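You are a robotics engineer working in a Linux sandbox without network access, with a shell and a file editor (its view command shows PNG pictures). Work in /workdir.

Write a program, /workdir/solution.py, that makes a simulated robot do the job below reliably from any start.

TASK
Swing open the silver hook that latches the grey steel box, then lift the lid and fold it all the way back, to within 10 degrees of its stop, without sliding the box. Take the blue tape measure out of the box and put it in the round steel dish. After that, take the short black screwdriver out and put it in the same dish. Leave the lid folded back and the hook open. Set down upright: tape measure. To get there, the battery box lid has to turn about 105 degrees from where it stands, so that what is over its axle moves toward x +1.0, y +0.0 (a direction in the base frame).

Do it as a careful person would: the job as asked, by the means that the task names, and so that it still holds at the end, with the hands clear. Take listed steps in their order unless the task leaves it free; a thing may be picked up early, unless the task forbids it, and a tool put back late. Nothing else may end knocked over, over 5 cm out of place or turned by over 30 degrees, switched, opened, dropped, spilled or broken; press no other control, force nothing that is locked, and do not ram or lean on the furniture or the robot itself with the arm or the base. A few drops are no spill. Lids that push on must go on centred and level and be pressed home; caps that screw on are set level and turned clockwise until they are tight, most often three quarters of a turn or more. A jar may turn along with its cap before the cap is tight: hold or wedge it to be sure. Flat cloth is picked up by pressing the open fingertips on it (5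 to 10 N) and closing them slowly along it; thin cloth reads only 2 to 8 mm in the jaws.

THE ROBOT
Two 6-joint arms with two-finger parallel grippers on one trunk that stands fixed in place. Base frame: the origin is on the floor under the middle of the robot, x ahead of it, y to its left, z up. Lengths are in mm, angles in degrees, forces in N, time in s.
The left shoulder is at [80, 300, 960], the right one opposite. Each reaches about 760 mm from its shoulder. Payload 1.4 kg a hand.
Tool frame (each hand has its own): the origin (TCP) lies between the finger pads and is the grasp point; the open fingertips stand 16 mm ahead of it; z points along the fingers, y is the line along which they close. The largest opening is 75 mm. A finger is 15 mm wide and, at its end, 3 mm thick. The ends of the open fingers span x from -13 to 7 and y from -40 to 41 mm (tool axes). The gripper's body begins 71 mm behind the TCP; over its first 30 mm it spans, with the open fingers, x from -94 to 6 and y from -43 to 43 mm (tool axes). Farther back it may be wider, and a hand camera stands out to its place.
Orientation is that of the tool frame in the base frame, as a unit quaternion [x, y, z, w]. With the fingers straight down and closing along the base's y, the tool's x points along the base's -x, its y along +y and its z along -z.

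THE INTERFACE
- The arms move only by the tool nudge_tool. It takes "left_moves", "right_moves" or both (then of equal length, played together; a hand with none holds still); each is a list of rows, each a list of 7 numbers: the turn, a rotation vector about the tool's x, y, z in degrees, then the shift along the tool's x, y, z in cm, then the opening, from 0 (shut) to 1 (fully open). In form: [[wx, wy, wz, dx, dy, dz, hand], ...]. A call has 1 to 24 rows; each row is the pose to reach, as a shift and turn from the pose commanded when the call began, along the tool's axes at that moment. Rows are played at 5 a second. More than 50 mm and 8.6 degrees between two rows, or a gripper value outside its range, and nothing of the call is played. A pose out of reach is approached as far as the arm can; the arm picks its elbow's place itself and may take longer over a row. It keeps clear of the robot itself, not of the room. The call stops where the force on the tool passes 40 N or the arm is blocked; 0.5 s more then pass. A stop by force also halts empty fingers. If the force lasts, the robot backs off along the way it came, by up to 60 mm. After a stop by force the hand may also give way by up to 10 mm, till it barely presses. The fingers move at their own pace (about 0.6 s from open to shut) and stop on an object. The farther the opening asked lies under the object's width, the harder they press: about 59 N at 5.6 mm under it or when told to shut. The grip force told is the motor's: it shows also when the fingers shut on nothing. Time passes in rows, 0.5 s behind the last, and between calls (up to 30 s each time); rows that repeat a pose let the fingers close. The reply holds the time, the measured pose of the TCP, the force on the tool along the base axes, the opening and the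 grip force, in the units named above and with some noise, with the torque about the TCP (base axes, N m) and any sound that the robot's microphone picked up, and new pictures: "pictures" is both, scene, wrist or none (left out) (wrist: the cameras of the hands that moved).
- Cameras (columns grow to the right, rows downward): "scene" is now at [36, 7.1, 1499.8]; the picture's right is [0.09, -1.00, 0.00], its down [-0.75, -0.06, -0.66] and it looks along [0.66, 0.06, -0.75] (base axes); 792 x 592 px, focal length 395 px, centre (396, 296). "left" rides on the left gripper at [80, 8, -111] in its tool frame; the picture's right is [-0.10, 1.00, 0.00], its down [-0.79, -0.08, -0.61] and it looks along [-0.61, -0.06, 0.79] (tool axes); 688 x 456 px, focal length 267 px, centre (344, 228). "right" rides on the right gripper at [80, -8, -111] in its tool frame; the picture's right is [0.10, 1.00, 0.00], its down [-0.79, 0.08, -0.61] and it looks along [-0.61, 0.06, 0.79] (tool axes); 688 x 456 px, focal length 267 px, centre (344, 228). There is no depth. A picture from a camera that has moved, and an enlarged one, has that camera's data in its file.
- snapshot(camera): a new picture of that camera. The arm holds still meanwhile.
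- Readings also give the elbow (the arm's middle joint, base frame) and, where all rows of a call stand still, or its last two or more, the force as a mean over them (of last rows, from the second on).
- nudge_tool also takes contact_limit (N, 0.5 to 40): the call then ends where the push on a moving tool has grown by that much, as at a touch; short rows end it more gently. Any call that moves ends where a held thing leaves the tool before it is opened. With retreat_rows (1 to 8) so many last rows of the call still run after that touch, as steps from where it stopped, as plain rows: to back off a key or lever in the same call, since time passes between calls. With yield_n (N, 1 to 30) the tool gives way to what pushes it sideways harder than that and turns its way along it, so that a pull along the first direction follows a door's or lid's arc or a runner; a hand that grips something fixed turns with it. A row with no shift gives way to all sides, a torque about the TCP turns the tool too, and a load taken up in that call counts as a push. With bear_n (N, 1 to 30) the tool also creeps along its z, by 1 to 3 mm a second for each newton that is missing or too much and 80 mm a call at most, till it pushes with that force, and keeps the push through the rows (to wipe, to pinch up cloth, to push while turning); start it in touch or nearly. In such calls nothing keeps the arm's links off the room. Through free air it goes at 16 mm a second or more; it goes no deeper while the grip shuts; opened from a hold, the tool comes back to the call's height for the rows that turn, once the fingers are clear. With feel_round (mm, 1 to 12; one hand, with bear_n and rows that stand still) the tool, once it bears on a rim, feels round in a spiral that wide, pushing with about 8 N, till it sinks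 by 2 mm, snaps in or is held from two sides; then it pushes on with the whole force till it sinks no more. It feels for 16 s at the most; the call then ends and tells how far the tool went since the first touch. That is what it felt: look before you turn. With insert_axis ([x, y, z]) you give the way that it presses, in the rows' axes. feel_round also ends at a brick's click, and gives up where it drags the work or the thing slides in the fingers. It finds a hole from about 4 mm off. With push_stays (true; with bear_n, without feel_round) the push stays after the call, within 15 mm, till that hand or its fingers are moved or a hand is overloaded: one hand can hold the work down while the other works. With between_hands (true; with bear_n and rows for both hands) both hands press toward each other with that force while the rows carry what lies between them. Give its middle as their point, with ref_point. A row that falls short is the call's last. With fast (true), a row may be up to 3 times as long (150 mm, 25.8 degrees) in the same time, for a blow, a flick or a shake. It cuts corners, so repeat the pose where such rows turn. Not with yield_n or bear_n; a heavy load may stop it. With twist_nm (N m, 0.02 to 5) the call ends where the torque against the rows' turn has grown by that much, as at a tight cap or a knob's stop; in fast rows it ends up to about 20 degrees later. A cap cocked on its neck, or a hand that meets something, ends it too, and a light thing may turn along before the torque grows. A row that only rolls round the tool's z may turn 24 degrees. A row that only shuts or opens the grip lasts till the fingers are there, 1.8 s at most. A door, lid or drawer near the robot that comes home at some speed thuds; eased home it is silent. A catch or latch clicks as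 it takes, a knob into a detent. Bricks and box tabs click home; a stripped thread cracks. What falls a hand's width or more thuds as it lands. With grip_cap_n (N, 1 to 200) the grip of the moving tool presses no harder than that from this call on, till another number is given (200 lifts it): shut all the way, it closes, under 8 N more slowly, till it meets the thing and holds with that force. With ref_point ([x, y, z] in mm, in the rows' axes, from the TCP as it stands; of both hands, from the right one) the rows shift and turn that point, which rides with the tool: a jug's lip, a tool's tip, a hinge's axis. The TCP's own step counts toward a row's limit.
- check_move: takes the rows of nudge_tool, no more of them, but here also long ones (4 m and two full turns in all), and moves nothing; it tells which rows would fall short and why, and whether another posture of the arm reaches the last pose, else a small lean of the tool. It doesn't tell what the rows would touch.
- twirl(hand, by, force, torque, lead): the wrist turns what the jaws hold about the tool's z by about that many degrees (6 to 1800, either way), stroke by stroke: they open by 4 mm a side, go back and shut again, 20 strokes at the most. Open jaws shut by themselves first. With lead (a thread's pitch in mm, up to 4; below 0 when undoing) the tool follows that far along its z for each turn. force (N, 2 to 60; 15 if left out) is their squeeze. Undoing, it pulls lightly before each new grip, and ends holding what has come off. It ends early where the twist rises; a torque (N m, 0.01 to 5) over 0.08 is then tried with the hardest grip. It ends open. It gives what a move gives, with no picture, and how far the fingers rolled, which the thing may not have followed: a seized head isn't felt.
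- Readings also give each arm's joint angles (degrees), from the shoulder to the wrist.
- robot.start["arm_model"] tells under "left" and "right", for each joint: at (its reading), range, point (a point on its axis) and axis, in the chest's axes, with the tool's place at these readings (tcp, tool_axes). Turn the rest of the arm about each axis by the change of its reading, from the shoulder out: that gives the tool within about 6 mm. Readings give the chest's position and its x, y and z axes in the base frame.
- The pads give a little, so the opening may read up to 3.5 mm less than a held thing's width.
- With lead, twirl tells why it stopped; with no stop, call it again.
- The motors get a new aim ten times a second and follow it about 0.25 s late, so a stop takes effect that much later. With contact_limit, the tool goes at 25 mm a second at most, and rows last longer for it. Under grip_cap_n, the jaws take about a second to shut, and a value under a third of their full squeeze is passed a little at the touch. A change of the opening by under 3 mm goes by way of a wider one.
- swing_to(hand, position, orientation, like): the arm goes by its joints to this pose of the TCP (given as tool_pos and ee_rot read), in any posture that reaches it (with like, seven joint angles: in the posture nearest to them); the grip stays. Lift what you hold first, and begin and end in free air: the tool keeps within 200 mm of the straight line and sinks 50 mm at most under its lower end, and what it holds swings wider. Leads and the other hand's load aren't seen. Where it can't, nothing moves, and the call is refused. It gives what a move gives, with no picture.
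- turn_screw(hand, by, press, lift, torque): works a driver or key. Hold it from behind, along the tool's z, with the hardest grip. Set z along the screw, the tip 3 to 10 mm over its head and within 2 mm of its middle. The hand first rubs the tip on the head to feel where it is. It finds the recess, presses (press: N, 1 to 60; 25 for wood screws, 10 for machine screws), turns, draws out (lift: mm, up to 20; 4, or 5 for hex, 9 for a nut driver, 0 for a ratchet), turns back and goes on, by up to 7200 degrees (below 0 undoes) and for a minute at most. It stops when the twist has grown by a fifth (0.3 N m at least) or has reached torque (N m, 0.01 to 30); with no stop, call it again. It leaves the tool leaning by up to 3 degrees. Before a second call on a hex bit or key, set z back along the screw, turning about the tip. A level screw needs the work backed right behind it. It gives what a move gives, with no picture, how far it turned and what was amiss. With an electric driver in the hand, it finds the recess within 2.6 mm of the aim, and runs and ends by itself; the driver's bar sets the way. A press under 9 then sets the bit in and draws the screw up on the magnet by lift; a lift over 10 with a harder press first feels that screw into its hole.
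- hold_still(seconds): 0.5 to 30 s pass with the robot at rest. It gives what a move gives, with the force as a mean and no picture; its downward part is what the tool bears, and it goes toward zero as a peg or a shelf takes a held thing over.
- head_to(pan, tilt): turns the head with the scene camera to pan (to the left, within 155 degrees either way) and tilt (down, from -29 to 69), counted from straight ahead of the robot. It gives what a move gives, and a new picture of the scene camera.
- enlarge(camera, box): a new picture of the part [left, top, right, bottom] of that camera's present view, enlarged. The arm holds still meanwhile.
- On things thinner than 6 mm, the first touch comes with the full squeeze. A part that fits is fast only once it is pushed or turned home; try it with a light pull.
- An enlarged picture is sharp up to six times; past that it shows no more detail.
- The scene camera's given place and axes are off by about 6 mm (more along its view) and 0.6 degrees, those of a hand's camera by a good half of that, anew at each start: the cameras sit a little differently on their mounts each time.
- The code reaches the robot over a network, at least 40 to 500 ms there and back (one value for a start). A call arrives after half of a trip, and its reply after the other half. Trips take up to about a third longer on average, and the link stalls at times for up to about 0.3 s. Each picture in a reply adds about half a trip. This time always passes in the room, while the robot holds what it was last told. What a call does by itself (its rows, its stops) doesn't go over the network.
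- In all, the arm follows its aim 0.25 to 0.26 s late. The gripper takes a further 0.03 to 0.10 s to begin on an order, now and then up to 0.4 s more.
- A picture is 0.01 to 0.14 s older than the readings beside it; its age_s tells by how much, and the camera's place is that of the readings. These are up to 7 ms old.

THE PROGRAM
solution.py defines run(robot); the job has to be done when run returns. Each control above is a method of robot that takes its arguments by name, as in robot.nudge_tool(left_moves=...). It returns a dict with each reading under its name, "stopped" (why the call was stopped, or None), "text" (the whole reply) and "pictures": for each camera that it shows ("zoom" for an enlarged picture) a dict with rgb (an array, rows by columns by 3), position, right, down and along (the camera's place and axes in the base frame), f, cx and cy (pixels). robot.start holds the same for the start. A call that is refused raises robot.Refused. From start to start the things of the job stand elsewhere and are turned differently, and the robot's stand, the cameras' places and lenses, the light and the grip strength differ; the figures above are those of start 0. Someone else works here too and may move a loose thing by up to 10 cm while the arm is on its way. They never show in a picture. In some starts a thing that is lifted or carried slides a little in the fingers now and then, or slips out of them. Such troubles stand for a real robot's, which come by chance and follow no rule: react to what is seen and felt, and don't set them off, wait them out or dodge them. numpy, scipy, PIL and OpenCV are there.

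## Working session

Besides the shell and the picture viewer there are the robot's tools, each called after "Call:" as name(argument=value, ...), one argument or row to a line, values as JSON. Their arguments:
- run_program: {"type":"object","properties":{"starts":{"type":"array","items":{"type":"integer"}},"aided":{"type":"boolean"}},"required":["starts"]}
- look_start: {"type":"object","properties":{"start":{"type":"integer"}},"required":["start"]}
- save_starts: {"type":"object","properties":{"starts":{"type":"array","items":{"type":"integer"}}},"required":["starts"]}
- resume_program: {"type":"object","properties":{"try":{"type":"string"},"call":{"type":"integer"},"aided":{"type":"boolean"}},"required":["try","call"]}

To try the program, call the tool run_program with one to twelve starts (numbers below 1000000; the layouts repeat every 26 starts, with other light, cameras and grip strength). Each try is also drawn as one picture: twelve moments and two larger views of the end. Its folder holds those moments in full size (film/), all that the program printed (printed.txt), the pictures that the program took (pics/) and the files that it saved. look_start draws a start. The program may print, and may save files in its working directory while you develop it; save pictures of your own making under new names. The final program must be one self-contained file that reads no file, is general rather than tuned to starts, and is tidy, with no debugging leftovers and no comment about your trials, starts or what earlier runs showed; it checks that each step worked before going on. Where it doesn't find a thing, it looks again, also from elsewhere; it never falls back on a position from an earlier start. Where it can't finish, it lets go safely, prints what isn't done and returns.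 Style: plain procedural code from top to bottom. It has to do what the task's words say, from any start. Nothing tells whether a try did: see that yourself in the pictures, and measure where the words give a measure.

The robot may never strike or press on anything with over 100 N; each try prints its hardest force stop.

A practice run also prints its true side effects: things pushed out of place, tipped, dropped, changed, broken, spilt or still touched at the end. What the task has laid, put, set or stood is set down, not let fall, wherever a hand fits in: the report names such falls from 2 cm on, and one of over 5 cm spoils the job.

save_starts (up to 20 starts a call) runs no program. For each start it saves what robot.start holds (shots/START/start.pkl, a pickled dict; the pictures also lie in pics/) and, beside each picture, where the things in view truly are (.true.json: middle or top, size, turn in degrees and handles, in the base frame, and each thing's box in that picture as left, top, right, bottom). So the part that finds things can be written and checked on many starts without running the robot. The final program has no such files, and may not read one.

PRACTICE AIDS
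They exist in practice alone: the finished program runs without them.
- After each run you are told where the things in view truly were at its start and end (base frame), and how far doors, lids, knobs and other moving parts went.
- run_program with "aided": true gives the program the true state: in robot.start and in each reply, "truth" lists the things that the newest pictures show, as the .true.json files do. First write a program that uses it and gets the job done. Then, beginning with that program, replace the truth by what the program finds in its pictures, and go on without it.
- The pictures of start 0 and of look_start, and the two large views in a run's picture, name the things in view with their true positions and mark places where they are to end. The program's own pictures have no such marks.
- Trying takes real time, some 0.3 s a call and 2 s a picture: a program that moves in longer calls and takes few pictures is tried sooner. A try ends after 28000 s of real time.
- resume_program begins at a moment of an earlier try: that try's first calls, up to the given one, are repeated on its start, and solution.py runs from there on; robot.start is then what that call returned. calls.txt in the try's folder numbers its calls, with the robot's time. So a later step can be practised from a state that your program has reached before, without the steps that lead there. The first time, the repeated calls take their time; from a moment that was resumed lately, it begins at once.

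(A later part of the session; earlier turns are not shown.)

View /workdir/pics/m0.png

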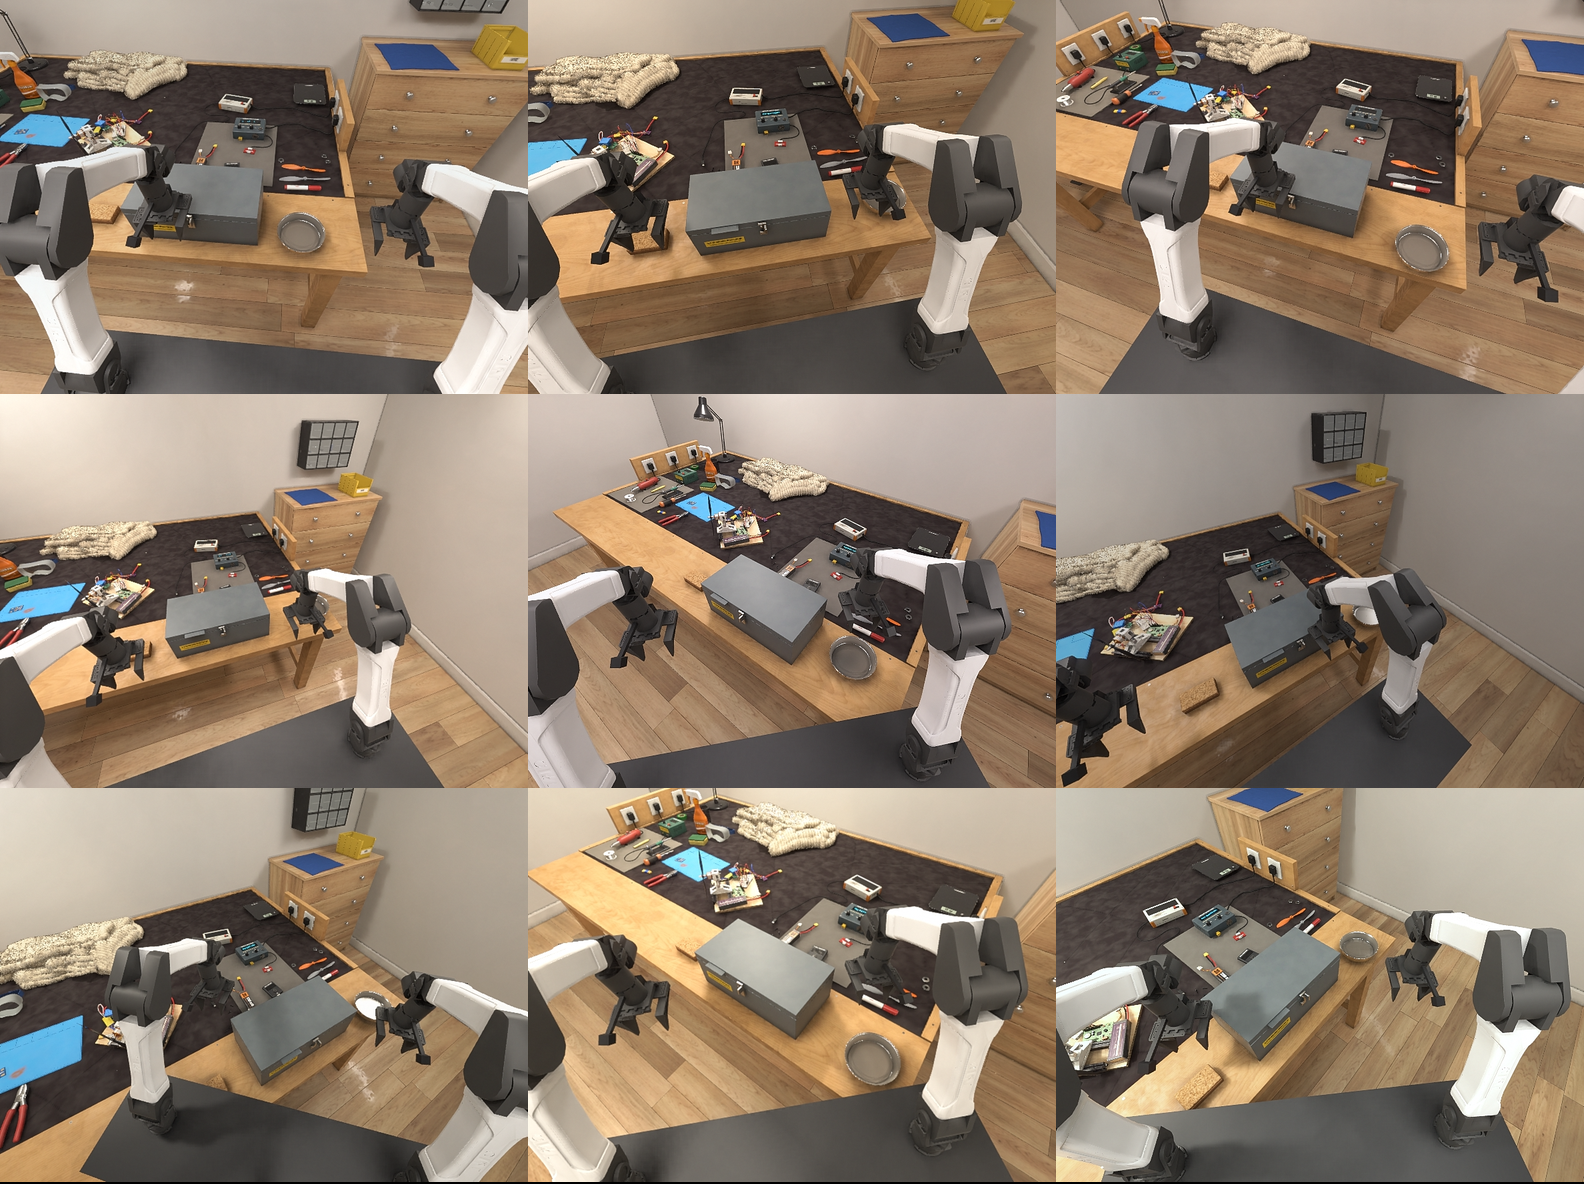

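View /workdir/pics/m9.png

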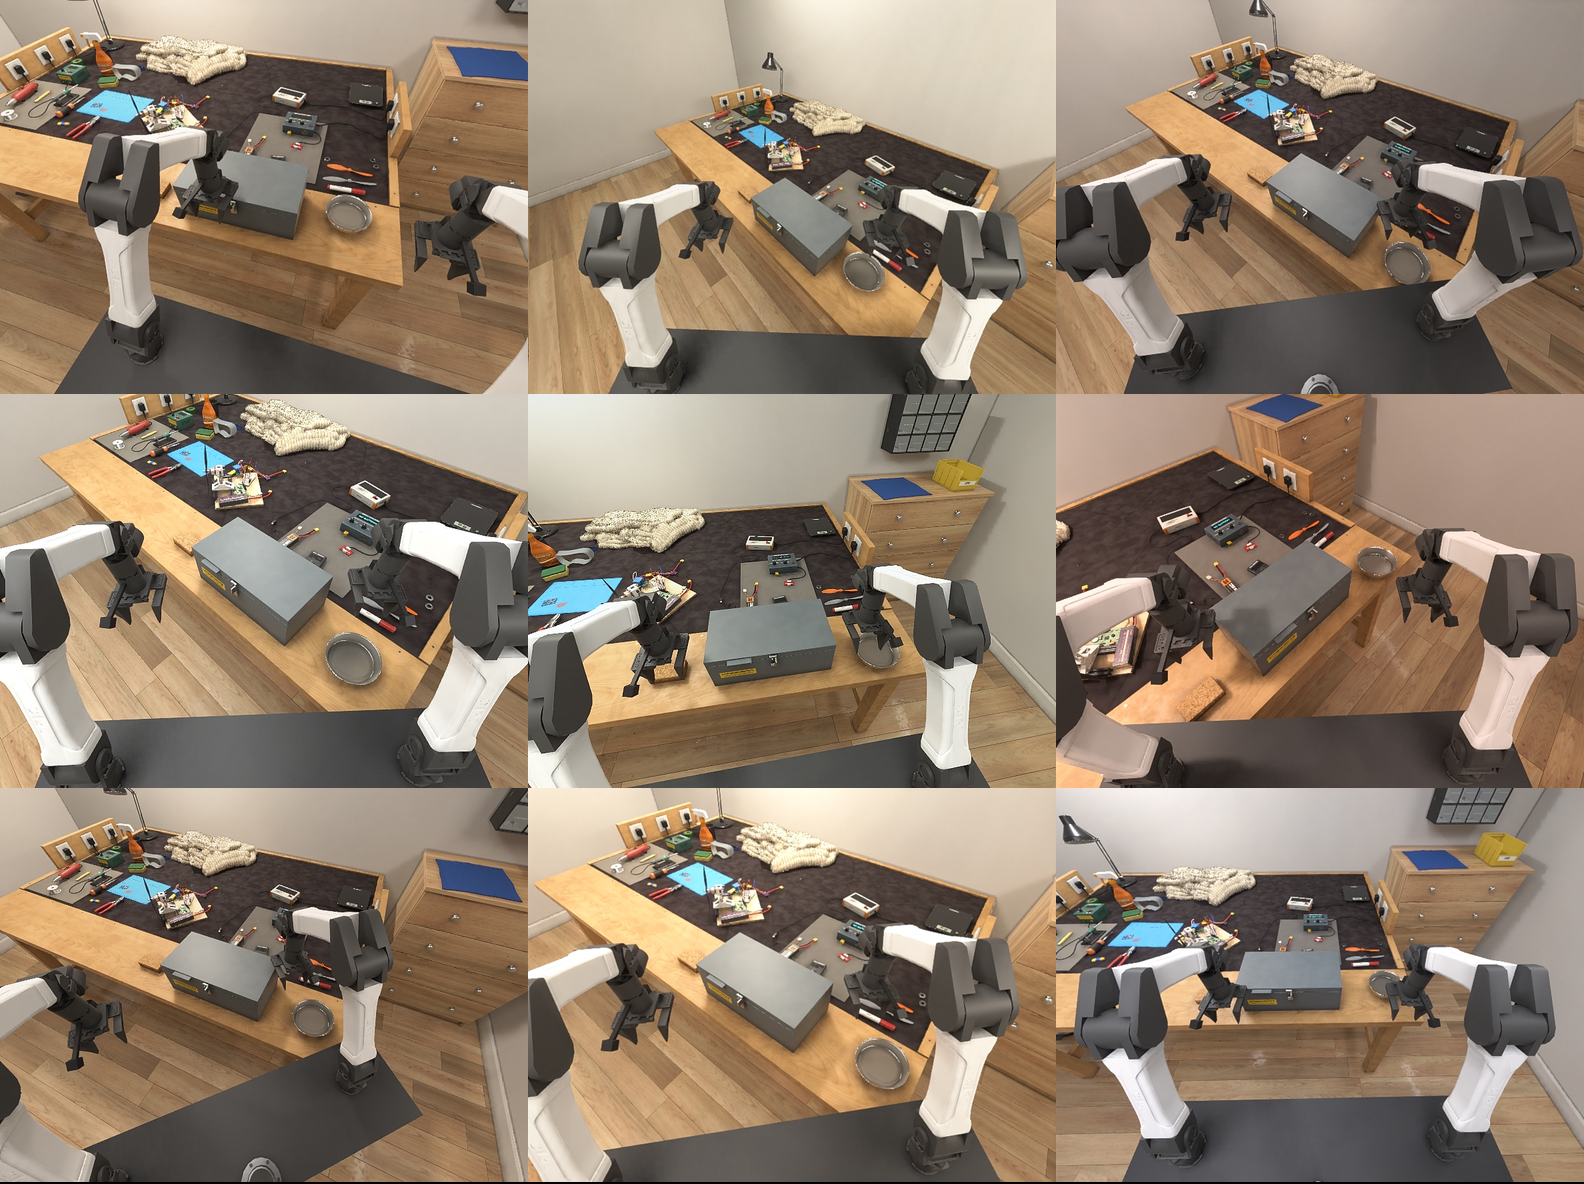

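View /workdir/pics/m18.png

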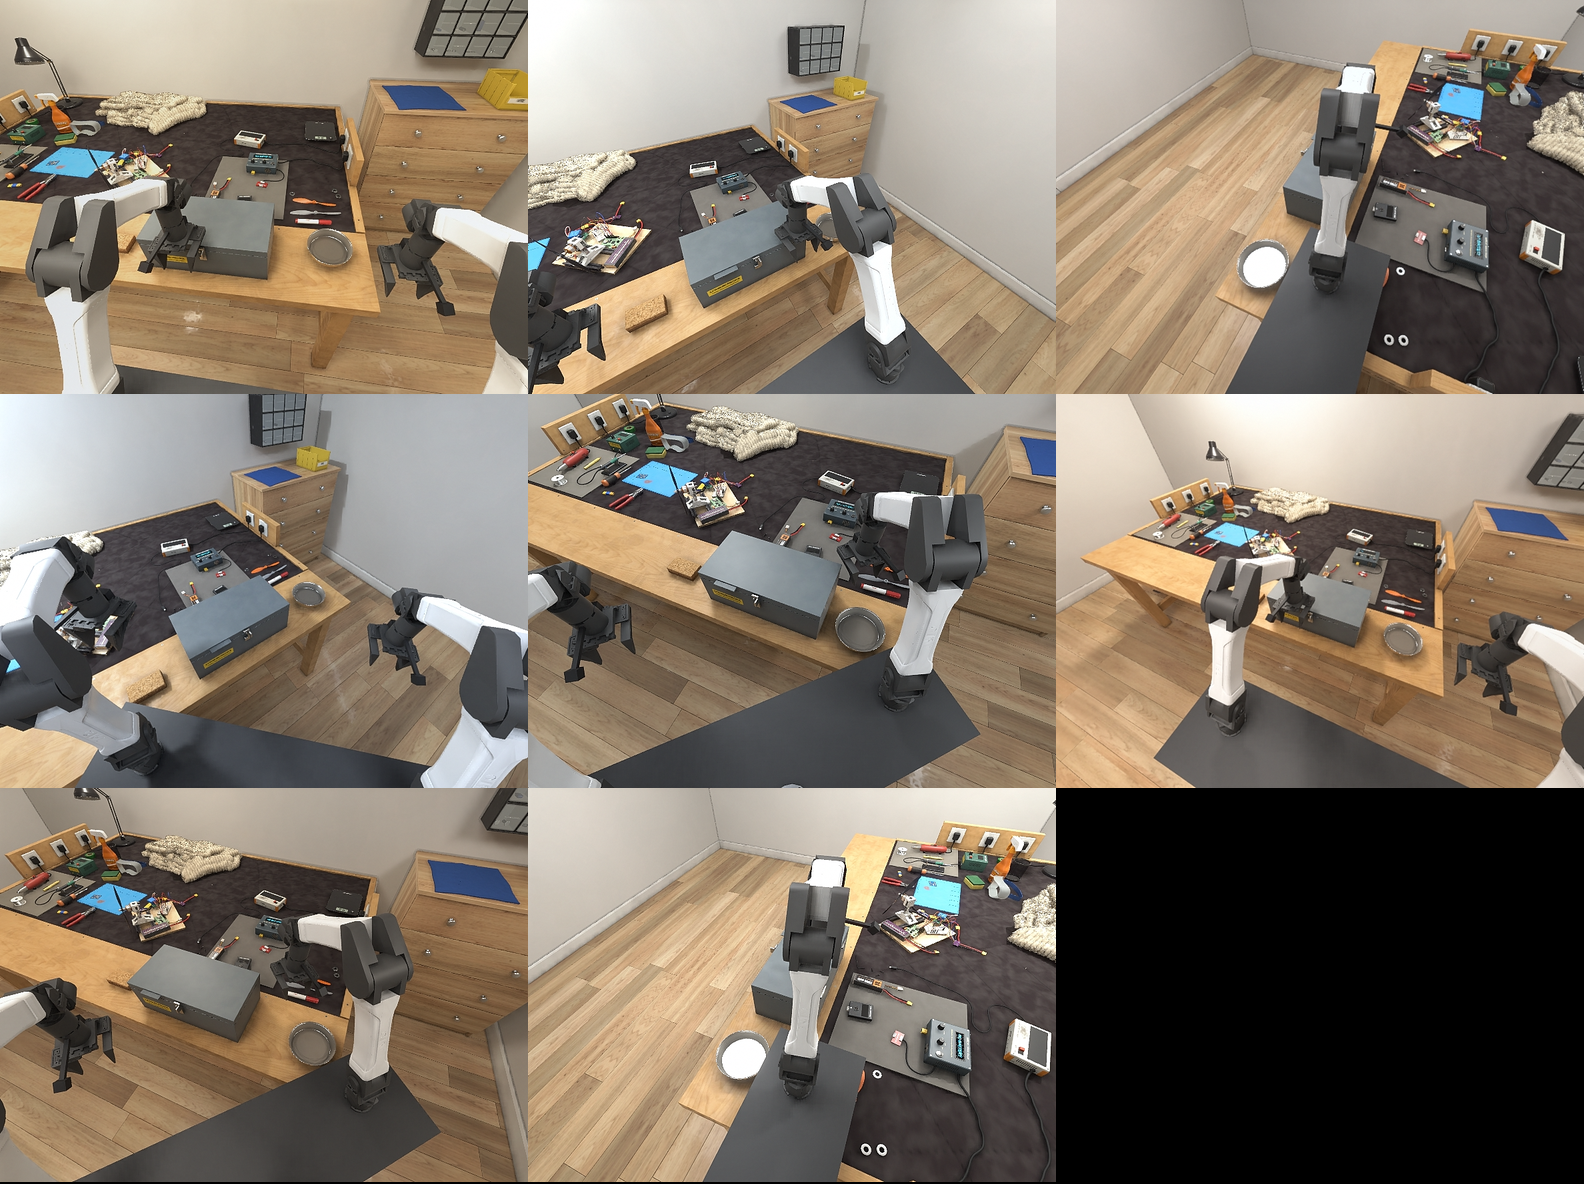

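```bash
cd /workdir; python3 -c "
import json,pickle
for i in [6,20,21]:
  for c in ['scene','left','right']:
    t=json.load(open(f'shots/{i}/pics/000_{c}.true.json'))['things']
    print(i,c)
    for x in t: print('   ',{k:v for k,v in x.items() if k not in ['box','moves']})
s=pickle.load(open('shots/20/start.pkl','rb'));print(s['text'])
s=pickle.load(open('shots/21/start.pkl','rb'));print(s['text'])
"
python3 -c "
from PIL import Image
M=Image.new('RGB',(688*2,456*3))
for j,(i,c) in enumerate([(0,'left'),(2,'left'),(5,'right'),(19,'right'),(20,'right'),(23,'left')]):
    M.paste(Image.open(f'/workdir/shots/{i}/pics/000_{c}.png'),((j%2)*688,(j//2)*456))
M.save('/workdir/pics/w.png')
"
```

```text
6 scene
    {'name': 'battery box hook', 'centre': [360.0, -75.0, 880.0], 'handles': [[356.0, -83.0, 887.0]], 'axis': [0.71, 0.71, 0.0], 'pivot': [357.0, -68.0, 855.0], 'now': 0.0, 'shut_open': [0.0, 70.0]}
    {'name': 'battery box lid', 'centre': [429.0, 7.0, 904.0], 'handles': [[286.0, -4.0, 901.0]], 'axis': [-0.71, 0.71, 0.0], 'pivot': [503.0, 79.0, 884.0], 'now': -0.0, 'shut_open': [0.0, 105.0]}
    {'name': 'tape measure', 'centre': [459.0, -36.0, 797.0], 'size': [72.0, 32.0, 67.0], 'yaw': -45.0, 'tilt': 1, 'foot_top_z': [764.0, 831.0]}
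    {'name': 'dish', 'top': [629.0, -306.0, 774.0], 'size': [94.0, 94.0], 'yaw': -107.0}
    {'name': 'steel parts dish', 'centre': [629.0, -306.0, 781.0], 'size': [150.0, 146.0, 42.0], 'yaw': -107.0, 'tilt': 0, 'foot_top_z': [760.0, 802.0]}
    {'name': '4 mm hex key', 'centre': [421.0, 258.0, 762.0], 'size': [76.0, 29.0, 4.0], 'yaw': -25.0, 'tilt': 0, 'foot_top_z': [760.0, 764.0], 'handles': [[409.0, 250.0, 762.0]]}
    {'name': 'small screw', 'centre': [477.0, 278.0, 762.0], 'size': [15.0, 6.0, 5.0], 'yaw': -25.0, 'tilt': 5, 'foot_top_z': [759.0, 765.0]}
    {'name': 'small screw', 'centre': [500.0, 307.0, 762.0], 'size': [15.0, 6.0, 5.0], 'yaw': 30.0, 'tilt': 5, 'foot_top_z': [759.0, 765.0]}
    {'name': 'small screw', 'centre': [510.0, 280.0, 762.0], 'size': [15.0, 6.0, 5.0], 'yaw': 85.0, 'tilt': 5, 'foot_top_z': [759.0, 765.0]}
    {'name': "logger's USB plug", 'centre': [499.0, 359.0, 764.0], 'size': [11.0, 8.0, 27.0], 'yaw': 141.0, 'tilt': 90, 'foot_top_z': [760.0, 768.0]}
    {'name': 'small battery', 'centre': [541.0, 216.0, 778.0], 'size': [105.0, 34.0, 24.0], 'yaw': -137.0, 'tilt': 0, 'foot_top_z': [766.0, 790.0]}
    {'name': 'balance wire', 'centre': [584.0, 282.0, 776.0], 'corners': [[595.0, 306.0, 769.0], [595.0, 306.0, 769.0], [571.0, 260.0, 785.0], [575.0, 261.0, 785.0]], 'top_z': 785.0}
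    {'name': 'balance wire', 'centre': [585.0, 281.0, 773.0], 'corners': [[599.0, 303.0, 769.0], [599.0, 303.0, 769.0], [571.0, 260.0, 780.0], [575.0, 261.0, 780.0]], 'top_z': 780.0}
    {'name': 'big battery', 'centre': [325.0, 495.0, 781.0], 'size': [129.0, 42.0, 24.0], 'yaw': -167.0, 'tilt': 0, 'foot_top_z': [769.0, 793.0]}
    {'name': "small battery's balance plug", 'centre': [602.0, 311.0, 769.0], 'size': [14.0, 6.0, 18.0], 'yaw': -35.0, 'tilt': 90, 'foot_top_z': [766.0, 772.0]}
    {'name': 'battery lead', 'centre': [621.0, 269.0, 774.0], 'corners': [[657.0, 295.0, 770.0], [585.0, 245.0, 783.0], [585.0, 245.0, 783.0], [657.0, 295.0, 770.0]], 'top_z': 783.0}
6 left
    {'name': 'battery box hook', 'centre': [360.0, -75.0, 880.0], 'handles': [[356.0, -83.0, 887.0]], 'axis': [0.71, 0.71, 0.0], 'pivot': [357.0, -68.0, 855.0], 'now': 0.0, 'shut_open': [0.0, 70.0]}
    {'name': 'battery box lid', 'centre': [429.0, 7.0, 904.0], 'handles': [[286.0, -4.0, 901.0]], 'axis': [-0.71, 0.71, 0.0], 'pivot': [503.0, 79.0, 884.0], 'now': -0.0, 'shut_open': [0.0, 105.0]}
    {'name': 'tape measure', 'centre': [459.0, -36.0, 797.0], 'size': [72.0, 32.0, 67.0], 'yaw': -45.0, 'tilt': 1, 'foot_top_z': [764.0, 831.0]}
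    {'name': 'dish', 'top': [629.0, -306.0, 774.0], 'size': [94.0, 94.0], 'yaw': -107.0}
    {'name': 'steel parts dish', 'centre': [629.0, -306.0, 781.0], 'size': [150.0, 146.0, 42.0], 'yaw': -107.0, 'tilt': 0, 'foot_top_z': [760.0, 802.0]}
    {'name': '4 mm hex key', 'centre': [421.0, 258.0, 762.0], 'size': [76.0, 29.0, 4.0], 'yaw': -25.0, 'tilt': 0, 'foot_top_z': [760.0, 764.0], 'handles': [[409.0, 250.0, 762.0]]}
    {'name': 'small screw', 'centre': [477.0, 278.0, 762.0], 'size': [15.0, 6.0, 5.0], 'yaw': -25.0, 'tilt': 5, 'foot_top_z': [759.0, 765.0]}
    {'name': 'small screw', 'centre': [500.0, 307.0, 762.0], 'size': [15.0, 6.0, 5.0], 'yaw': 30.0, 'tilt': 5, 'foot_top_z': [759.0, 765.0]}
    {'name': 'small screw', 'centre': [510.0, 280.0, 762.0], 'size': [15.0, 6.0, 5.0], 'yaw': 85.0, 'tilt': 5, 'foot_top_z': [759.0, 765.0]}
    {'name': "logger's USB plug", 'centre': [499.0, 359.0, 764.0], 'size': [11.0, 8.0, 27.0], 'yaw': 141.0, 'tilt': 90, 'foot_top_z': [760.0, 768.0]}
    {'name': 'small battery', 'centre': [541.0, 216.0, 778.0], 'size': [105.0, 34.0, 24.0], 'yaw': -137.0, 'tilt': 0, 'foot_top_z': [766.0, 790.0]}
    {'name': 'balance wire', 'centre': [584.0, 282.0, 776.0], 'corners': [[595.0, 306.0, 769.0], [595.0, 306.0, 769.0], [571.0, 260.0, 785.0], [575.0, 261.0, 785.0]], 'top_z': 785.0}
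    {'name': 'balance wire', 'centre': [585.0, 281.0, 773.0], 'corners': [[599.0, 303.0, 769.0], [599.0, 303.0, 769.0], [571.0, 260.0, 780.0], [575.0, 261.0, 780.0]], 'top_z': 780.0}
    {'name': 'big battery', 'centre': [325.0, 495.0, 781.0], 'size': [129.0, 42.0, 24.0], 'yaw': -167.0, 'tilt': 0, 'foot_top_z': [769.0, 793.0]}
    {'name': "small battery's balance plug", 'centre': [602.0, 311.0, 769.0], 'size': [14.0, 6.0, 18.0], 'yaw': -35.0, 'tilt': 90, 'foot_top_z': [766.0, 772.0]}
    {'name': 'battery lead', 'centre': [621.0, 269.0, 774.0], 'corners': [[657.0, 295.0, 770.0], [585.0, 245.0, 783.0], [585.0, 245.0, 783.0], [657.0, 295.0, 770.0]], 'top_z': 783.0}
6 right
    {'name': 'battery box hook', 'centre': [360.0, -75.0, 880.0], 'handles': [[356.0, -83.0, 887.0]], 'axis': [0.71, 0.71, 0.0], 'pivot': [357.0, -68.0, 855.0], 'now': 0.0, 'shut_open': [0.0, 70.0]}
    {'name': 'battery box lid', 'centre': [429.0, 7.0, 904.0], 'handles': [[286.0, -4.0, 901.0]], 'axis': [-0.71, 0.71, 0.0], 'pivot': [503.0, 79.0, 884.0], 'now': -0.0, 'shut_open': [0.0, 105.0]}
    {'name': 'tape measure', 'centre': [459.0, -36.0, 797.0], 'size': [72.0, 32.0, 67.0], 'yaw': -45.0, 'tilt': 1, 'foot_top_z': [764.0, 831.0]}
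    {'name': 'dish', 'top': [629.0, -306.0, 774.0], 'size': [94.0, 94.0], 'yaw': -107.0}
    {'name': 'steel parts dish', 'centre': [629.0, -306.0, 781.0], 'size': [150.0, 146.0, 42.0], 'yaw': -107.0, 'tilt': 0, 'foot_top_z': [760.0, 802.0]}
    {'name': '4 mm hex key', 'centre': [421.0, 258.0, 762.0], 'size': [76.0, 29.0, 4.0], 'yaw': -25.0, 'tilt': 0, 'foot_top_z': [760.0, 764.0], 'handles': [[409.0, 250.0, 762.0]]}
    {'name': 'small screw', 'centre': [477.0, 278.0, 762.0], 'size': [15.0, 6.0, 5.0], 'yaw': -25.0, 'tilt': 5, 'foot_top_z': [759.0, 765.0]}
    {'name': 'small screw', 'centre': [500.0, 307.0, 762.0], 'size': [15.0, 6.0, 5.0], 'yaw': 30.0, 'tilt': 5, 'foot_top_z': [759.0, 765.0]}
    {'name': 'small screw', 'centre': [510.0, 280.0, 762.0], 'size': [15.0, 6.0, 5.0], 'yaw': 85.0, 'tilt': 5, 'foot_top_z': [759.0, 765.0]}
    {'name': "logger's USB plug", 'centre': [499.0, 359.0, 764.0], 'size': [11.0, 8.0, 27.0], 'yaw': 141.0, 'tilt': 90, 'foot_top_z': [760.0, 768.0]}
    {'name': 'small battery', 'centre': [541.0, 216.0, 778.0], 'size': [105.0, 34.0, 24.0], 'yaw': -137.0, 'tilt': 0, 'foot_top_z': [766.0, 790.0]}
    {'name': 'balance wire', 'centre': [584.0, 282.0, 776.0], 'corners': [[595.0, 306.0, 769.0], [595.0, 306.0, 769.0], [571.0, 260.0, 785.0], [575.0, 261.0, 785.0]], 'top_z': 785.0}
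    {'name': 'balance wire', 'centre': [585.0, 281.0, 773.0], 'corners': [[599.0, 303.0, 769.0], [599.0, 303.0, 769.0], [571.0, 260.0, 780.0], [575.0, 261.0, 780.0]], 'top_z': 780.0}
    {'name': 'big battery', 'centre': [325.0, 495.0, 781.0], 'size': [129.0, 42.0, 24.0], 'yaw': -167.0, 'tilt': 0, 'foot_top_z': [769.0, 793.0]}
    {'name': "small battery's balance plug", 'centre': [602.0, 311.0, 769.0], 'size': [14.0, 6.0, 18.0], 'yaw': -35.0, 'tilt': 90, 'foot_top_z': [766.0, 772.0]}
    {'name': 'battery lead', 'centre': [621.0, 269.0, 774.0], 'corners': [[657.0, 295.0, 770.0], [585.0, 245.0, 783.0], [585.0, 245.0, 783.0], [657.0, 295.0, 770.0]], 'top_z': 783.0}
20 scene
    {'name': 'battery box hook', 'centre': [299.0, -693.0, 880.0], 'handles': [[307.0, -689.0, 887.0]], 'axis': [-1.0, 0.0, 0.0], 'pivot': [296.0, -700.0, 855.0], 'now': 0.0, 'shut_open': [0.0, 70.0]}
    {'name': 'battery box lid', 'centre': [192.0, -701.0, 904.0], 'handles': [[300.0, -795.0, 901.0]], 'axis': [0.0, -1.0, 0.0], 'pivot': [88.0, -700.0, 884.0], 'now': -0.0, 'shut_open': [0.0, 105.0]}
    {'name': 'dish', 'top': [258.0, -299.0, 774.0], 'size': [94.0, 94.0], 'yaw': -68.0}
    {'name': 'steel parts dish', 'centre': [258.0, -299.0, 781.0], 'size': [150.0, 146.0, 42.0], 'yaw': -68.0, 'tilt': 0, 'foot_top_z': [760.0, 802.0]}
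    {'name': 'steel battery box', 'centre': [190.0, -700.0, 821.0], 'size': [390.0, 200.0, 123.0], 'yaw': 90.0, 'tilt': 0, 'foot_top_z': [760.0, 883.0]}
    {'name': 'cell key', 'centre': [-19.0, -638.0, 783.0], 'handles': [[-19.0, -638.0, 784.0]], 'axis': [0.0, 0.0, -1.0], 'now': -0.0, 'shut_open': [0.0, 2.0]}
    {'name': 'cell checker', 'centre': [-32.0, -640.0, 773.0], 'size': [62.0, 15.0, 84.0], 'yaw': 98.0, 'tilt': 90, 'foot_top_z': [766.0, 781.0]}
    {'name': 'small battery', 'centre': [-35.0, -770.0, 778.0], 'size': [105.0, 34.0, 24.0], 'yaw': -2.0, 'tilt': 0, 'foot_top_z': [766.0, 790.0]}
    {'name': 'battery lead', 'centre': [-128.0, -744.0, 774.0], 'corners': [[-172.0, -737.0, 770.0], [-87.0, -754.0, 783.0], [-87.0, -754.0, 783.0], [-172.0, -737.0, 770.0]], 'top_z': 783.0}
    {'name': 'battery lead', 'centre': [-129.0, -751.0, 774.0], 'corners': [[-173.0, -744.0, 770.0], [-87.0, -760.0, 783.0], [-87.0, -760.0, 783.0], [-173.0, -744.0, 770.0]], 'top_z': 783.0}
    {'name': '4 mm hex key', 'centre': [20.0, -885.0, 762.0], 'size': [76.0, 29.0, 4.0], 'yaw': 110.0, 'tilt': 0, 'foot_top_z': [760.0, 764.0], 'handles': [[34.0, -888.0, 762.0]]}
    {'name': "charger's balance board", 'centre': [-164.0, -585.0, 772.0], 'size': [48.0, 12.0, 30.0], 'yaw': 80.0, 'tilt': 90, 'foot_top_z': [766.0, 778.0]}
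    {'name': 'fireproof charging slab', 'top': [-170.0, -645.0, 766.0], 'size': [330.0, 390.0], 'yaw': 90.0}
    {'name': "small battery's balance plug", 'centre': [-146.0, -794.0, 769.0], 'size': [14.0, 6.0, 18.0], 'yaw': 100.0, 'tilt': 90, 'foot_top_z': [766.0, 772.0]}
    {'name': "small battery's power plug", 'centre': [-184.0, -738.0, 770.0], 'size': [16.0, 8.0, 16.0], 'yaw': -100.0, 'tilt': 90, 'foot_top_z': [766.0, 774.0]}
    {'name': 'marker pen', 'centre': [32.0, -360.0, 769.0], 'size': [135.0, 20.0, 18.0], 'yaw': 93.0, 'tilt': 0, 'foot_top_z': [760.0, 778.0]}
20 left
    {'name': 'battery box hook', 'centre': [299.0, -693.0, 880.0], 'handles': [[307.0, -689.0, 887.0]], 'axis': [-1.0, 0.0, 0.0], 'pivot': [296.0, -700.0, 855.0], 'now': 0.0, 'shut_open': [0.0, 70.0]}
    {'name': 'battery box lid', 'centre': [192.0, -701.0, 904.0], 'handles': [[300.0, -795.0, 901.0]], 'axis': [0.0, -1.0, 0.0], 'pivot': [88.0, -700.0, 884.0], 'now': -0.0, 'shut_open': [0.0, 105.0]}
    {'name': 'dish', 'top': [258.0, -299.0, 774.0], 'size': [94.0, 94.0], 'yaw': -68.0}
    {'name': 'steel parts dish', 'centre': [258.0, -299.0, 781.0], 'size': [150.0, 146.0, 42.0], 'yaw': -68.0, 'tilt': 0, 'foot_top_z': [760.0, 802.0]}
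    {'name': 'steel battery box', 'centre': [190.0, -700.0, 821.0], 'size': [390.0, 200.0, 123.0], 'yaw': 90.0, 'tilt': 0, 'foot_top_z': [760.0, 883.0]}
    {'name': 'cell key', 'centre': [-19.0, -638.0, 783.0], 'handles': [[-19.0, -638.0, 784.0]], 'axis': [0.0, 0.0, -1.0], 'now': -0.0, 'shut_open': [0.0, 2.0]}
    {'name': 'cell checker', 'centre': [-32.0, -640.0, 773.0], 'size': [62.0, 15.0, 84.0], 'yaw': 98.0, 'tilt': 90, 'foot_top_z': [766.0, 781.0]}
    {'name': 'small battery', 'centre': [-35.0, -770.0, 778.0], 'size': [105.0, 34.0, 24.0], 'yaw': -2.0, 'tilt': 0, 'foot_top_z': [766.0, 790.0]}
    {'name': 'battery lead', 'centre': [-128.0, -744.0, 774.0], 'corners': [[-172.0, -737.0, 770.0], [-87.0, -754.0, 783.0], [-87.0, -754.0, 783.0], [-172.0, -737.0, 770.0]], 'top_z': 783.0}
    {'name': 'battery lead', 'centre': [-129.0, -751.0, 774.0], 'corners': [[-173.0, -744.0, 770.0], [-87.0, -760.0, 783.0], [-87.0, -760.0, 783.0], [-173.0, -744.0, 770.0]], 'top_z': 783.0}
    {'name': '4 mm hex key', 'centre': [20.0, -885.0, 762.0], 'size': [76.0, 29.0, 4.0], 'yaw': 110.0, 'tilt': 0, 'foot_top_z': [760.0, 764.0], 'handles': [[34.0, -888.0, 762.0]]}
    {'name': "charger's balance board", 'centre': [-164.0, -585.0, 772.0], 'size': [48.0, 12.0, 30.0], 'yaw': 80.0, 'tilt': 90, 'foot_top_z': [766.0, 778.0]}
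    {'name': 'fireproof charging slab', 'top': [-170.0, -645.0, 766.0], 'size': [330.0, 390.0], 'yaw': 90.0}
    {'name': "small battery's balance plug", 'centre': [-146.0, -794.0, 769.0], 'size': [14.0, 6.0, 18.0], 'yaw': 100.0, 'tilt': 90, 'foot_top_z': [766.0, 772.0]}
    {'name': "small battery's power plug", 'centre': [-184.0, -738.0, 770.0], 'size': [16.0, 8.0, 16.0], 'yaw': -100.0, 'tilt': 90, 'foot_top_z': [766.0, 774.0]}
    {'name': 'marker pen', 'centre': [32.0, -360.0, 769.0], 'size': [135.0, 20.0, 18.0], 'yaw': 93.0, 'tilt': 0, 'foot_top_z': [760.0, 778.0]}
20 right
    {'name': 'battery box hook', 'centre': [299.0, -693.0, 880.0], 'handles': [[307.0, -689.0, 887.0]], 'axis': [-1.0, 0.0, 0.0], 'pivot': [296.0, -700.0, 855.0], 'now': 0.0, 'shut_open': [0.0, 70.0]}
    {'name': 'battery box lid', 'centre': [192.0, -701.0, 904.0], 'handles': [[300.0, -795.0, 901.0]], 'axis': [0.0, -1.0, 0.0], 'pivot': [88.0, -700.0, 884.0], 'now': -0.0, 'shut_open': [0.0, 105.0]}
    {'name': 'dish', 'top': [258.0, -299.0, 774.0], 'size': [94.0, 94.0], 'yaw': -68.0}
    {'name': 'steel parts dish', 'centre': [258.0, -299.0, 781.0], 'size': [150.0, 146.0, 42.0], 'yaw': -68.0, 'tilt': 0, 'foot_top_z': [760.0, 802.0]}
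    {'name': 'steel battery box', 'centre': [190.0, -700.0, 821.0], 'size': [390.0, 200.0, 123.0], 'yaw': 90.0, 'tilt': 0, 'foot_top_z': [760.0, 883.0]}
    {'name': 'cell key', 'centre': [-19.0, -638.0, 783.0], 'handles': [[-19.0, -638.0, 784.0]], 'axis': [0.0, 0.0, -1.0], 'now': -0.0, 'shut_open': [0.0, 2.0]}
    {'name': 'cell checker', 'centre': [-32.0, -640.0, 773.0], 'size': [62.0, 15.0, 84.0], 'yaw': 98.0, 'tilt': 90, 'foot_top_z': [766.0, 781.0]}
    {'name': 'small battery', 'centre': [-35.0, -770.0, 778.0], 'size': [105.0, 34.0, 24.0], 'yaw': -2.0, 'tilt': 0, 'foot_top_z': [766.0, 790.0]}
    {'name': 'battery lead', 'centre': [-128.0, -744.0, 774.0], 'corners': [[-172.0, -737.0, 770.0], [-87.0, -754.0, 783.0], [-87.0, -754.0, 783.0], [-172.0, -737.0, 770.0]], 'top_z': 783.0}
    {'name': 'battery lead', 'centre': [-129.0, -751.0, 774.0], 'corners': [[-173.0, -744.0, 770.0], [-87.0, -760.0, 783.0], [-87.0, -760.0, 783.0], [-173.0, -744.0, 770.0]], 'top_z': 783.0}
    {'name': '4 mm hex key', 'centre': [20.0, -885.0, 762.0], 'size': [76.0, 29.0, 4.0], 'yaw': 110.0, 'tilt': 0, 'foot_top_z': [760.0, 764.0], 'handles': [[34.0, -888.0, 762.0]]}
    {'name': "charger's balance board", 'centre': [-164.0, -585.0, 772.0], 'size': [48.0, 12.0, 30.0], 'yaw': 80.0, 'tilt': 90, 'foot_top_z': [766.0, 778.0]}
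    {'name': 'fireproof charging slab', 'top': [-170.0, -645.0, 766.0], 'size': [330.0, 390.0], 'yaw': 90.0}
    {'name': "small battery's balance plug", 'centre': [-146.0, -794.0, 769.0], 'size': [14.0, 6.0, 18.0], 'yaw': 100.0, 'tilt': 90, 'foot_top_z': [766.0, 772.0]}
    {'name': "small battery's power plug", 'centre': [-184.0, -738.0, 770.0], 'size': [16.0, 8.0, 16.0], 'yaw': -100.0, 'tilt': 90, 'foot_top_z': [766.0, 774.0]}
    {'name': 'marker pen', 'centre': [32.0, -360.0, 769.0], 'size': [135.0, 20.0, 18.0], 'yaw': 93.0, 'tilt': 0, 'foot_top_z': [760.0, 778.0]}
21 scene
    {'name': 'battery box hook', 'centre': [430.0, 137.0, 880.0], 'handles': [[427.0, 129.0, 887.0]], 'axis': [0.71, 0.71, 0.0], 'pivot': [427.0, 145.0, 855.0], 'now': 0.0, 'shut_open': [0.0, 70.0]}
    {'name': 'battery box lid', 'centre': [500.0, 219.0, 904.0], 'handles': [[357.0, 209.0, 901.0]], 'axis': [-0.71, 0.71, 0.0], 'pivot': [574.0, 291.0, 884.0], 'now': -0.0, 'shut_open': [0.0, 105.0]}
    {'name': 'dish', 'top': [744.0, -66.0, 774.0], 'size': [94.0, 94.0], 'yaw': 50.0}
    {'name': 'steel parts dish', 'centre': [744.0, -66.0, 781.0], 'size': [150.0, 146.0, 42.0], 'yaw': 50.0, 'tilt': 0, 'foot_top_z': [760.0, 802.0]}
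    {'name': 'sanding block', 'centre': [233.0, 445.0, 775.0], 'size': [110.0, 62.0, 30.0], 'yaw': -45.0, 'tilt': 0, 'foot_top_z': [760.0, 790.0]}
    {'name': 'spinner nut', 'centre': [277.0, 787.0, 874.0], 'size': [10.0, 10.0, 13.0], 'yaw': -89.0, 'tilt': 90, 'foot_top_z': [870.0, 879.0]}
    {'name': 'black propeller', 'centre': [288.0, 788.0, 874.0], 'size': [159.0, 154.0, 9.0], 'yaw': -89.0, 'tilt': 90, 'foot_top_z': [798.0, 951.0]}
    {'name': 'motor bell', 'centre': [311.0, 788.0, 874.0], 'axis': [-1.0, -0.02, 0.0], 'pivot': [330.0, 788.0, 874.0], 'now': 0.0, 'shut_open': [0.0, 360.0]}
    {'name': '4 mm hex key', 'centre': [491.0, 470.0, 762.0], 'size': [76.0, 29.0, 4.0], 'yaw': -25.0, 'tilt': 0, 'foot_top_z': [760.0, 764.0], 'handles': [[479.0, 462.0, 762.0]]}
    {'name': 'big battery', 'centre': [396.0, 707.0, 781.0], 'size': [129.0, 42.0, 24.0], 'yaw': -167.0, 'tilt': 0, 'foot_top_z': [769.0, 793.0]}
    {'name': 'steel battery box', 'centre': [502.0, 219.0, 821.0], 'size': [390.0, 200.0, 123.0], 'yaw': -45.0, 'tilt': 0, 'foot_top_z': [760.0, 883.0]}
    {'name': "logger's USB plug", 'centre': [570.0, 571.0, 764.0], 'size': [11.0, 8.0, 27.0], 'yaw': 141.0, 'tilt': 90, 'foot_top_z': [760.0, 768.0]}
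21 left
    {'name': 'battery box hook', 'centre': [430.0, 137.0, 880.0], 'handles': [[427.0, 129.0, 887.0]], 'axis': [0.71, 0.71, 0.0], 'pivot': [427.0, 145.0, 855.0], 'now': 0.0, 'shut_open': [0.0, 70.0]}
    {'name': 'battery box lid', 'centre': [500.0, 219.0, 904.0], 'handles': [[357.0, 209.0, 901.0]], 'axis': [-0.71, 0.71, 0.0], 'pivot': [574.0, 291.0, 884.0], 'now': -0.0, 'shut_open': [0.0, 105.0]}
    {'name': 'dish', 'top': [744.0, -66.0, 774.0], 'size': [94.0, 94.0], 'yaw': 50.0}
    {'name': 'steel parts dish', 'centre': [744.0, -66.0, 781.0], 'size': [150.0, 146.0, 42.0], 'yaw': 50.0, 'tilt': 0, 'foot_top_z': [760.0, 802.0]}
    {'name': 'sanding block', 'centre': [233.0, 445.0, 775.0], 'size': [110.0, 62.0, 30.0], 'yaw': -45.0, 'tilt': 0, 'foot_top_z': [760.0, 790.0]}
    {'name': 'spinner nut', 'centre': [277.0, 787.0, 874.0], 'size': [10.0, 10.0, 13.0], 'yaw': -89.0, 'tilt': 90, 'foot_top_z': [870.0, 879.0]}
    {'name': 'black propeller', 'centre': [288.0, 788.0, 874.0], 'size': [159.0, 154.0, 9.0], 'yaw': -89.0, 'tilt': 90, 'foot_top_z': [798.0, 951.0]}
    {'name': 'motor bell', 'centre': [311.0, 788.0, 874.0], 'axis': [-1.0, -0.02, 0.0], 'pivot': [330.0, 788.0, 874.0], 'now': 0.0, 'shut_open': [0.0, 360.0]}
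    {'name': '4 mm hex key', 'centre': [491.0, 470.0, 762.0], 'size': [76.0, 29.0, 4.0], 'yaw': -25.0, 'tilt': 0, 'foot_top_z': [760.0, 764.0], 'handles': [[479.0, 462.0, 762.0]]}
    {'name': 'big battery', 'centre': [396.0, 707.0, 781.0], 'size': [129.0, 42.0, 24.0], 'yaw': -167.0, 'tilt': 0, 'foot_top_z': [769.0, 793.0]}
    {'name': 'steel battery box', 'centre': [502.0, 219.0, 821.0], 'size': [390.0, 200.0, 123.0], 'yaw': -45.0, 'tilt': 0, 'foot_top_z': [760.0, 883.0]}
    {'name': "logger's USB plug", 'centre': [570.0, 571.0, 764.0], 'size': [11.0, 8.0, 27.0], 'yaw': 141.0, 'tilt': 90, 'foot_top_z': [760.0, 768.0]}
21 right
    {'name': 'battery box hook', 'centre': [430.0, 137.0, 880.0], 'handles': [[427.0, 129.0, 887.0]], 'axis': [0.71, 0.71, 0.0], 'pivot': [427.0, 145.0, 855.0], 'now': 0.0, 'shut_open': [0.0, 70.0]}
    {'name': 'battery box lid', 'centre': [500.0, 219.0, 904.0], 'handles': [[357.0, 209.0, 901.0]], 'axis': [-0.71, 0.71, 0.0], 'pivot': [574.0, 291.0, 884.0], 'now': -0.0, 'shut_open': [0.0, 105.0]}
    {'name': 'dish', 'top': [744.0, -66.0, 774.0], 'size': [94.0, 94.0], 'yaw': 50.0}
    {'name': 'steel parts dish', 'centre': [744.0, -66.0, 781.0], 'size': [150.0, 146.0, 42.0], 'yaw': 50.0, 'tilt': 0, 'foot_top_z': [760.0, 802.0]}
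    {'name': 'sanding block', 'centre': [233.0, 445.0, 775.0], 'size': [110.0, 62.0, 30.0], 'yaw': -45.0, 'tilt': 0, 'foot_top_z': [760.0, 790.0]}
    {'name': 'spinner nut', 'centre': [277.0, 787.0, 874.0], 'size': [10.0, 10.0, 13.0], 'yaw': -89.0, 'tilt': 90, 'foot_top_z': [870.0, 879.0]}
    {'name': 'black propeller', 'centre': [288.0, 788.0, 874.0], 'size': [159.0, 154.0, 9.0], 'yaw': -89.0, 'tilt': 90, 'foot_top_z': [798.0, 951.0]}
    {'name': 'motor bell', 'centre': [311.0, 788.0, 874.0], 'axis': [-1.0, -0.02, 0.0], 'pivot': [330.0, 788.0, 874.0], 'now': 0.0, 'shut_open': [0.0, 360.0]}
    {'name': '4 mm hex key', 'centre': [491.0, 470.0, 762.0], 'size': [76.0, 29.0, 4.0], 'yaw': -25.0, 'tilt': 0, 'foot_top_z': [760.0, 764.0], 'handles': [[479.0, 462.0, 762.0]]}
    {'name': 'big battery', 'centre': [396.0, 707.0, 781.0], 'size': [129.0, 42.0, 24.0], 'yaw': -167.0, 'tilt': 0, 'foot_top_z': [769.0, 793.0]}
    {'name': 'steel battery box', 'centre': [502.0, 219.0, 821.0], 'size': [390.0, 200.0, 123.0], 'yaw': -45.0, 'tilt': 0, 'foot_top_z': [760.0, 883.0]}
    {'name': "logger's USB plug", 'centre': [570.0, 571.0, 764.0], 'size': [11.0, 8.0, 27.0], 'yaw': 141.0, 'tilt': 90, 'foot_top_z': [760.0, 768.0]}
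time: 0.0
left_tool_pos: [397.3, 301.1, 884.9]
left_ee_rot: [0.003, 1.0, 0.003, 0.0]
left_ft_force: [-0.5, -0.1, -0.1]
left_torque: [0.01, -0.02, -0.01]
left_grip_width: 75.0
left_gripper_force: 0.0
left_joint angles: [0.0, 26.8, 0.0, 93.2, 60.0, 90.4, -0.3]
left_elbow: [201.0, 300.2, 1194.5]
right_tool_pos: [85.7, -640.8, 985.6]
right_ee_rot: [0.001, 1.0, -0.004, -0.004]
right_ft_force: [0.8, -0.4, 0.5]
right_torque: [0.01, 0.0, 0.01]
right_grip_width: 74.9
right_gripper_force: 0.2
right_joint angles: [-78.2, 16.3, 0.0, 84.7, 78.6, 90.5, -78.1]
right_elbow: [78.8, -391.5, 1211.8]
chest position: [0.0, -0.0, 960.0]
chest axes: [[1.0, 0.0, 0.0], [0.0, 1.0, 0.0], [0.0, 0.0, 1.0]]
head pan, tilt: [-67.9, 51.1]
time: 0.0
left_tool_pos: [238.5, 461.2, 1034.4]
left_ee_rot: [-0.002, 1.0, -0.001, 0.004]
left_ft_force: [0.6, 0.4, 0.1]
left_torque: [0.05, 0.03, -0.01]
left_grip_width: 74.9
left_gripper_force: 0.1
left_joint angles: [-36.2, 1.4, 0.0, 90.8, 87.5, 89.6, -36.0]
left_elbow: [80.3, 314.9, 1224.2]
right_tool_pos: [393.7, -299.4, 884.3]
right_ee_rot: [-0.005, 1.0, -0.002, -0.007]
right_ft_force: [-0.2, -0.7, -1.2]
right_torque: [0.0, -0.02, 0.02]
right_grip_width: 75.0
right_gripper_force: 0.1
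right_joint angles: [0.3, 26.9, 0.0, 93.4, 60.6, 90.2, -0.4]
right_elbow: [198.8, -298.1, 1195.6]
chest position: [0.0, -0.0, 960.1]
chest axes: [[1.0, 0.0, 0.0], [0.0, 1.0, 0.0], [0.0, 0.0, 1.0]]
head pan, tilt: [10.4, 45.5]
```

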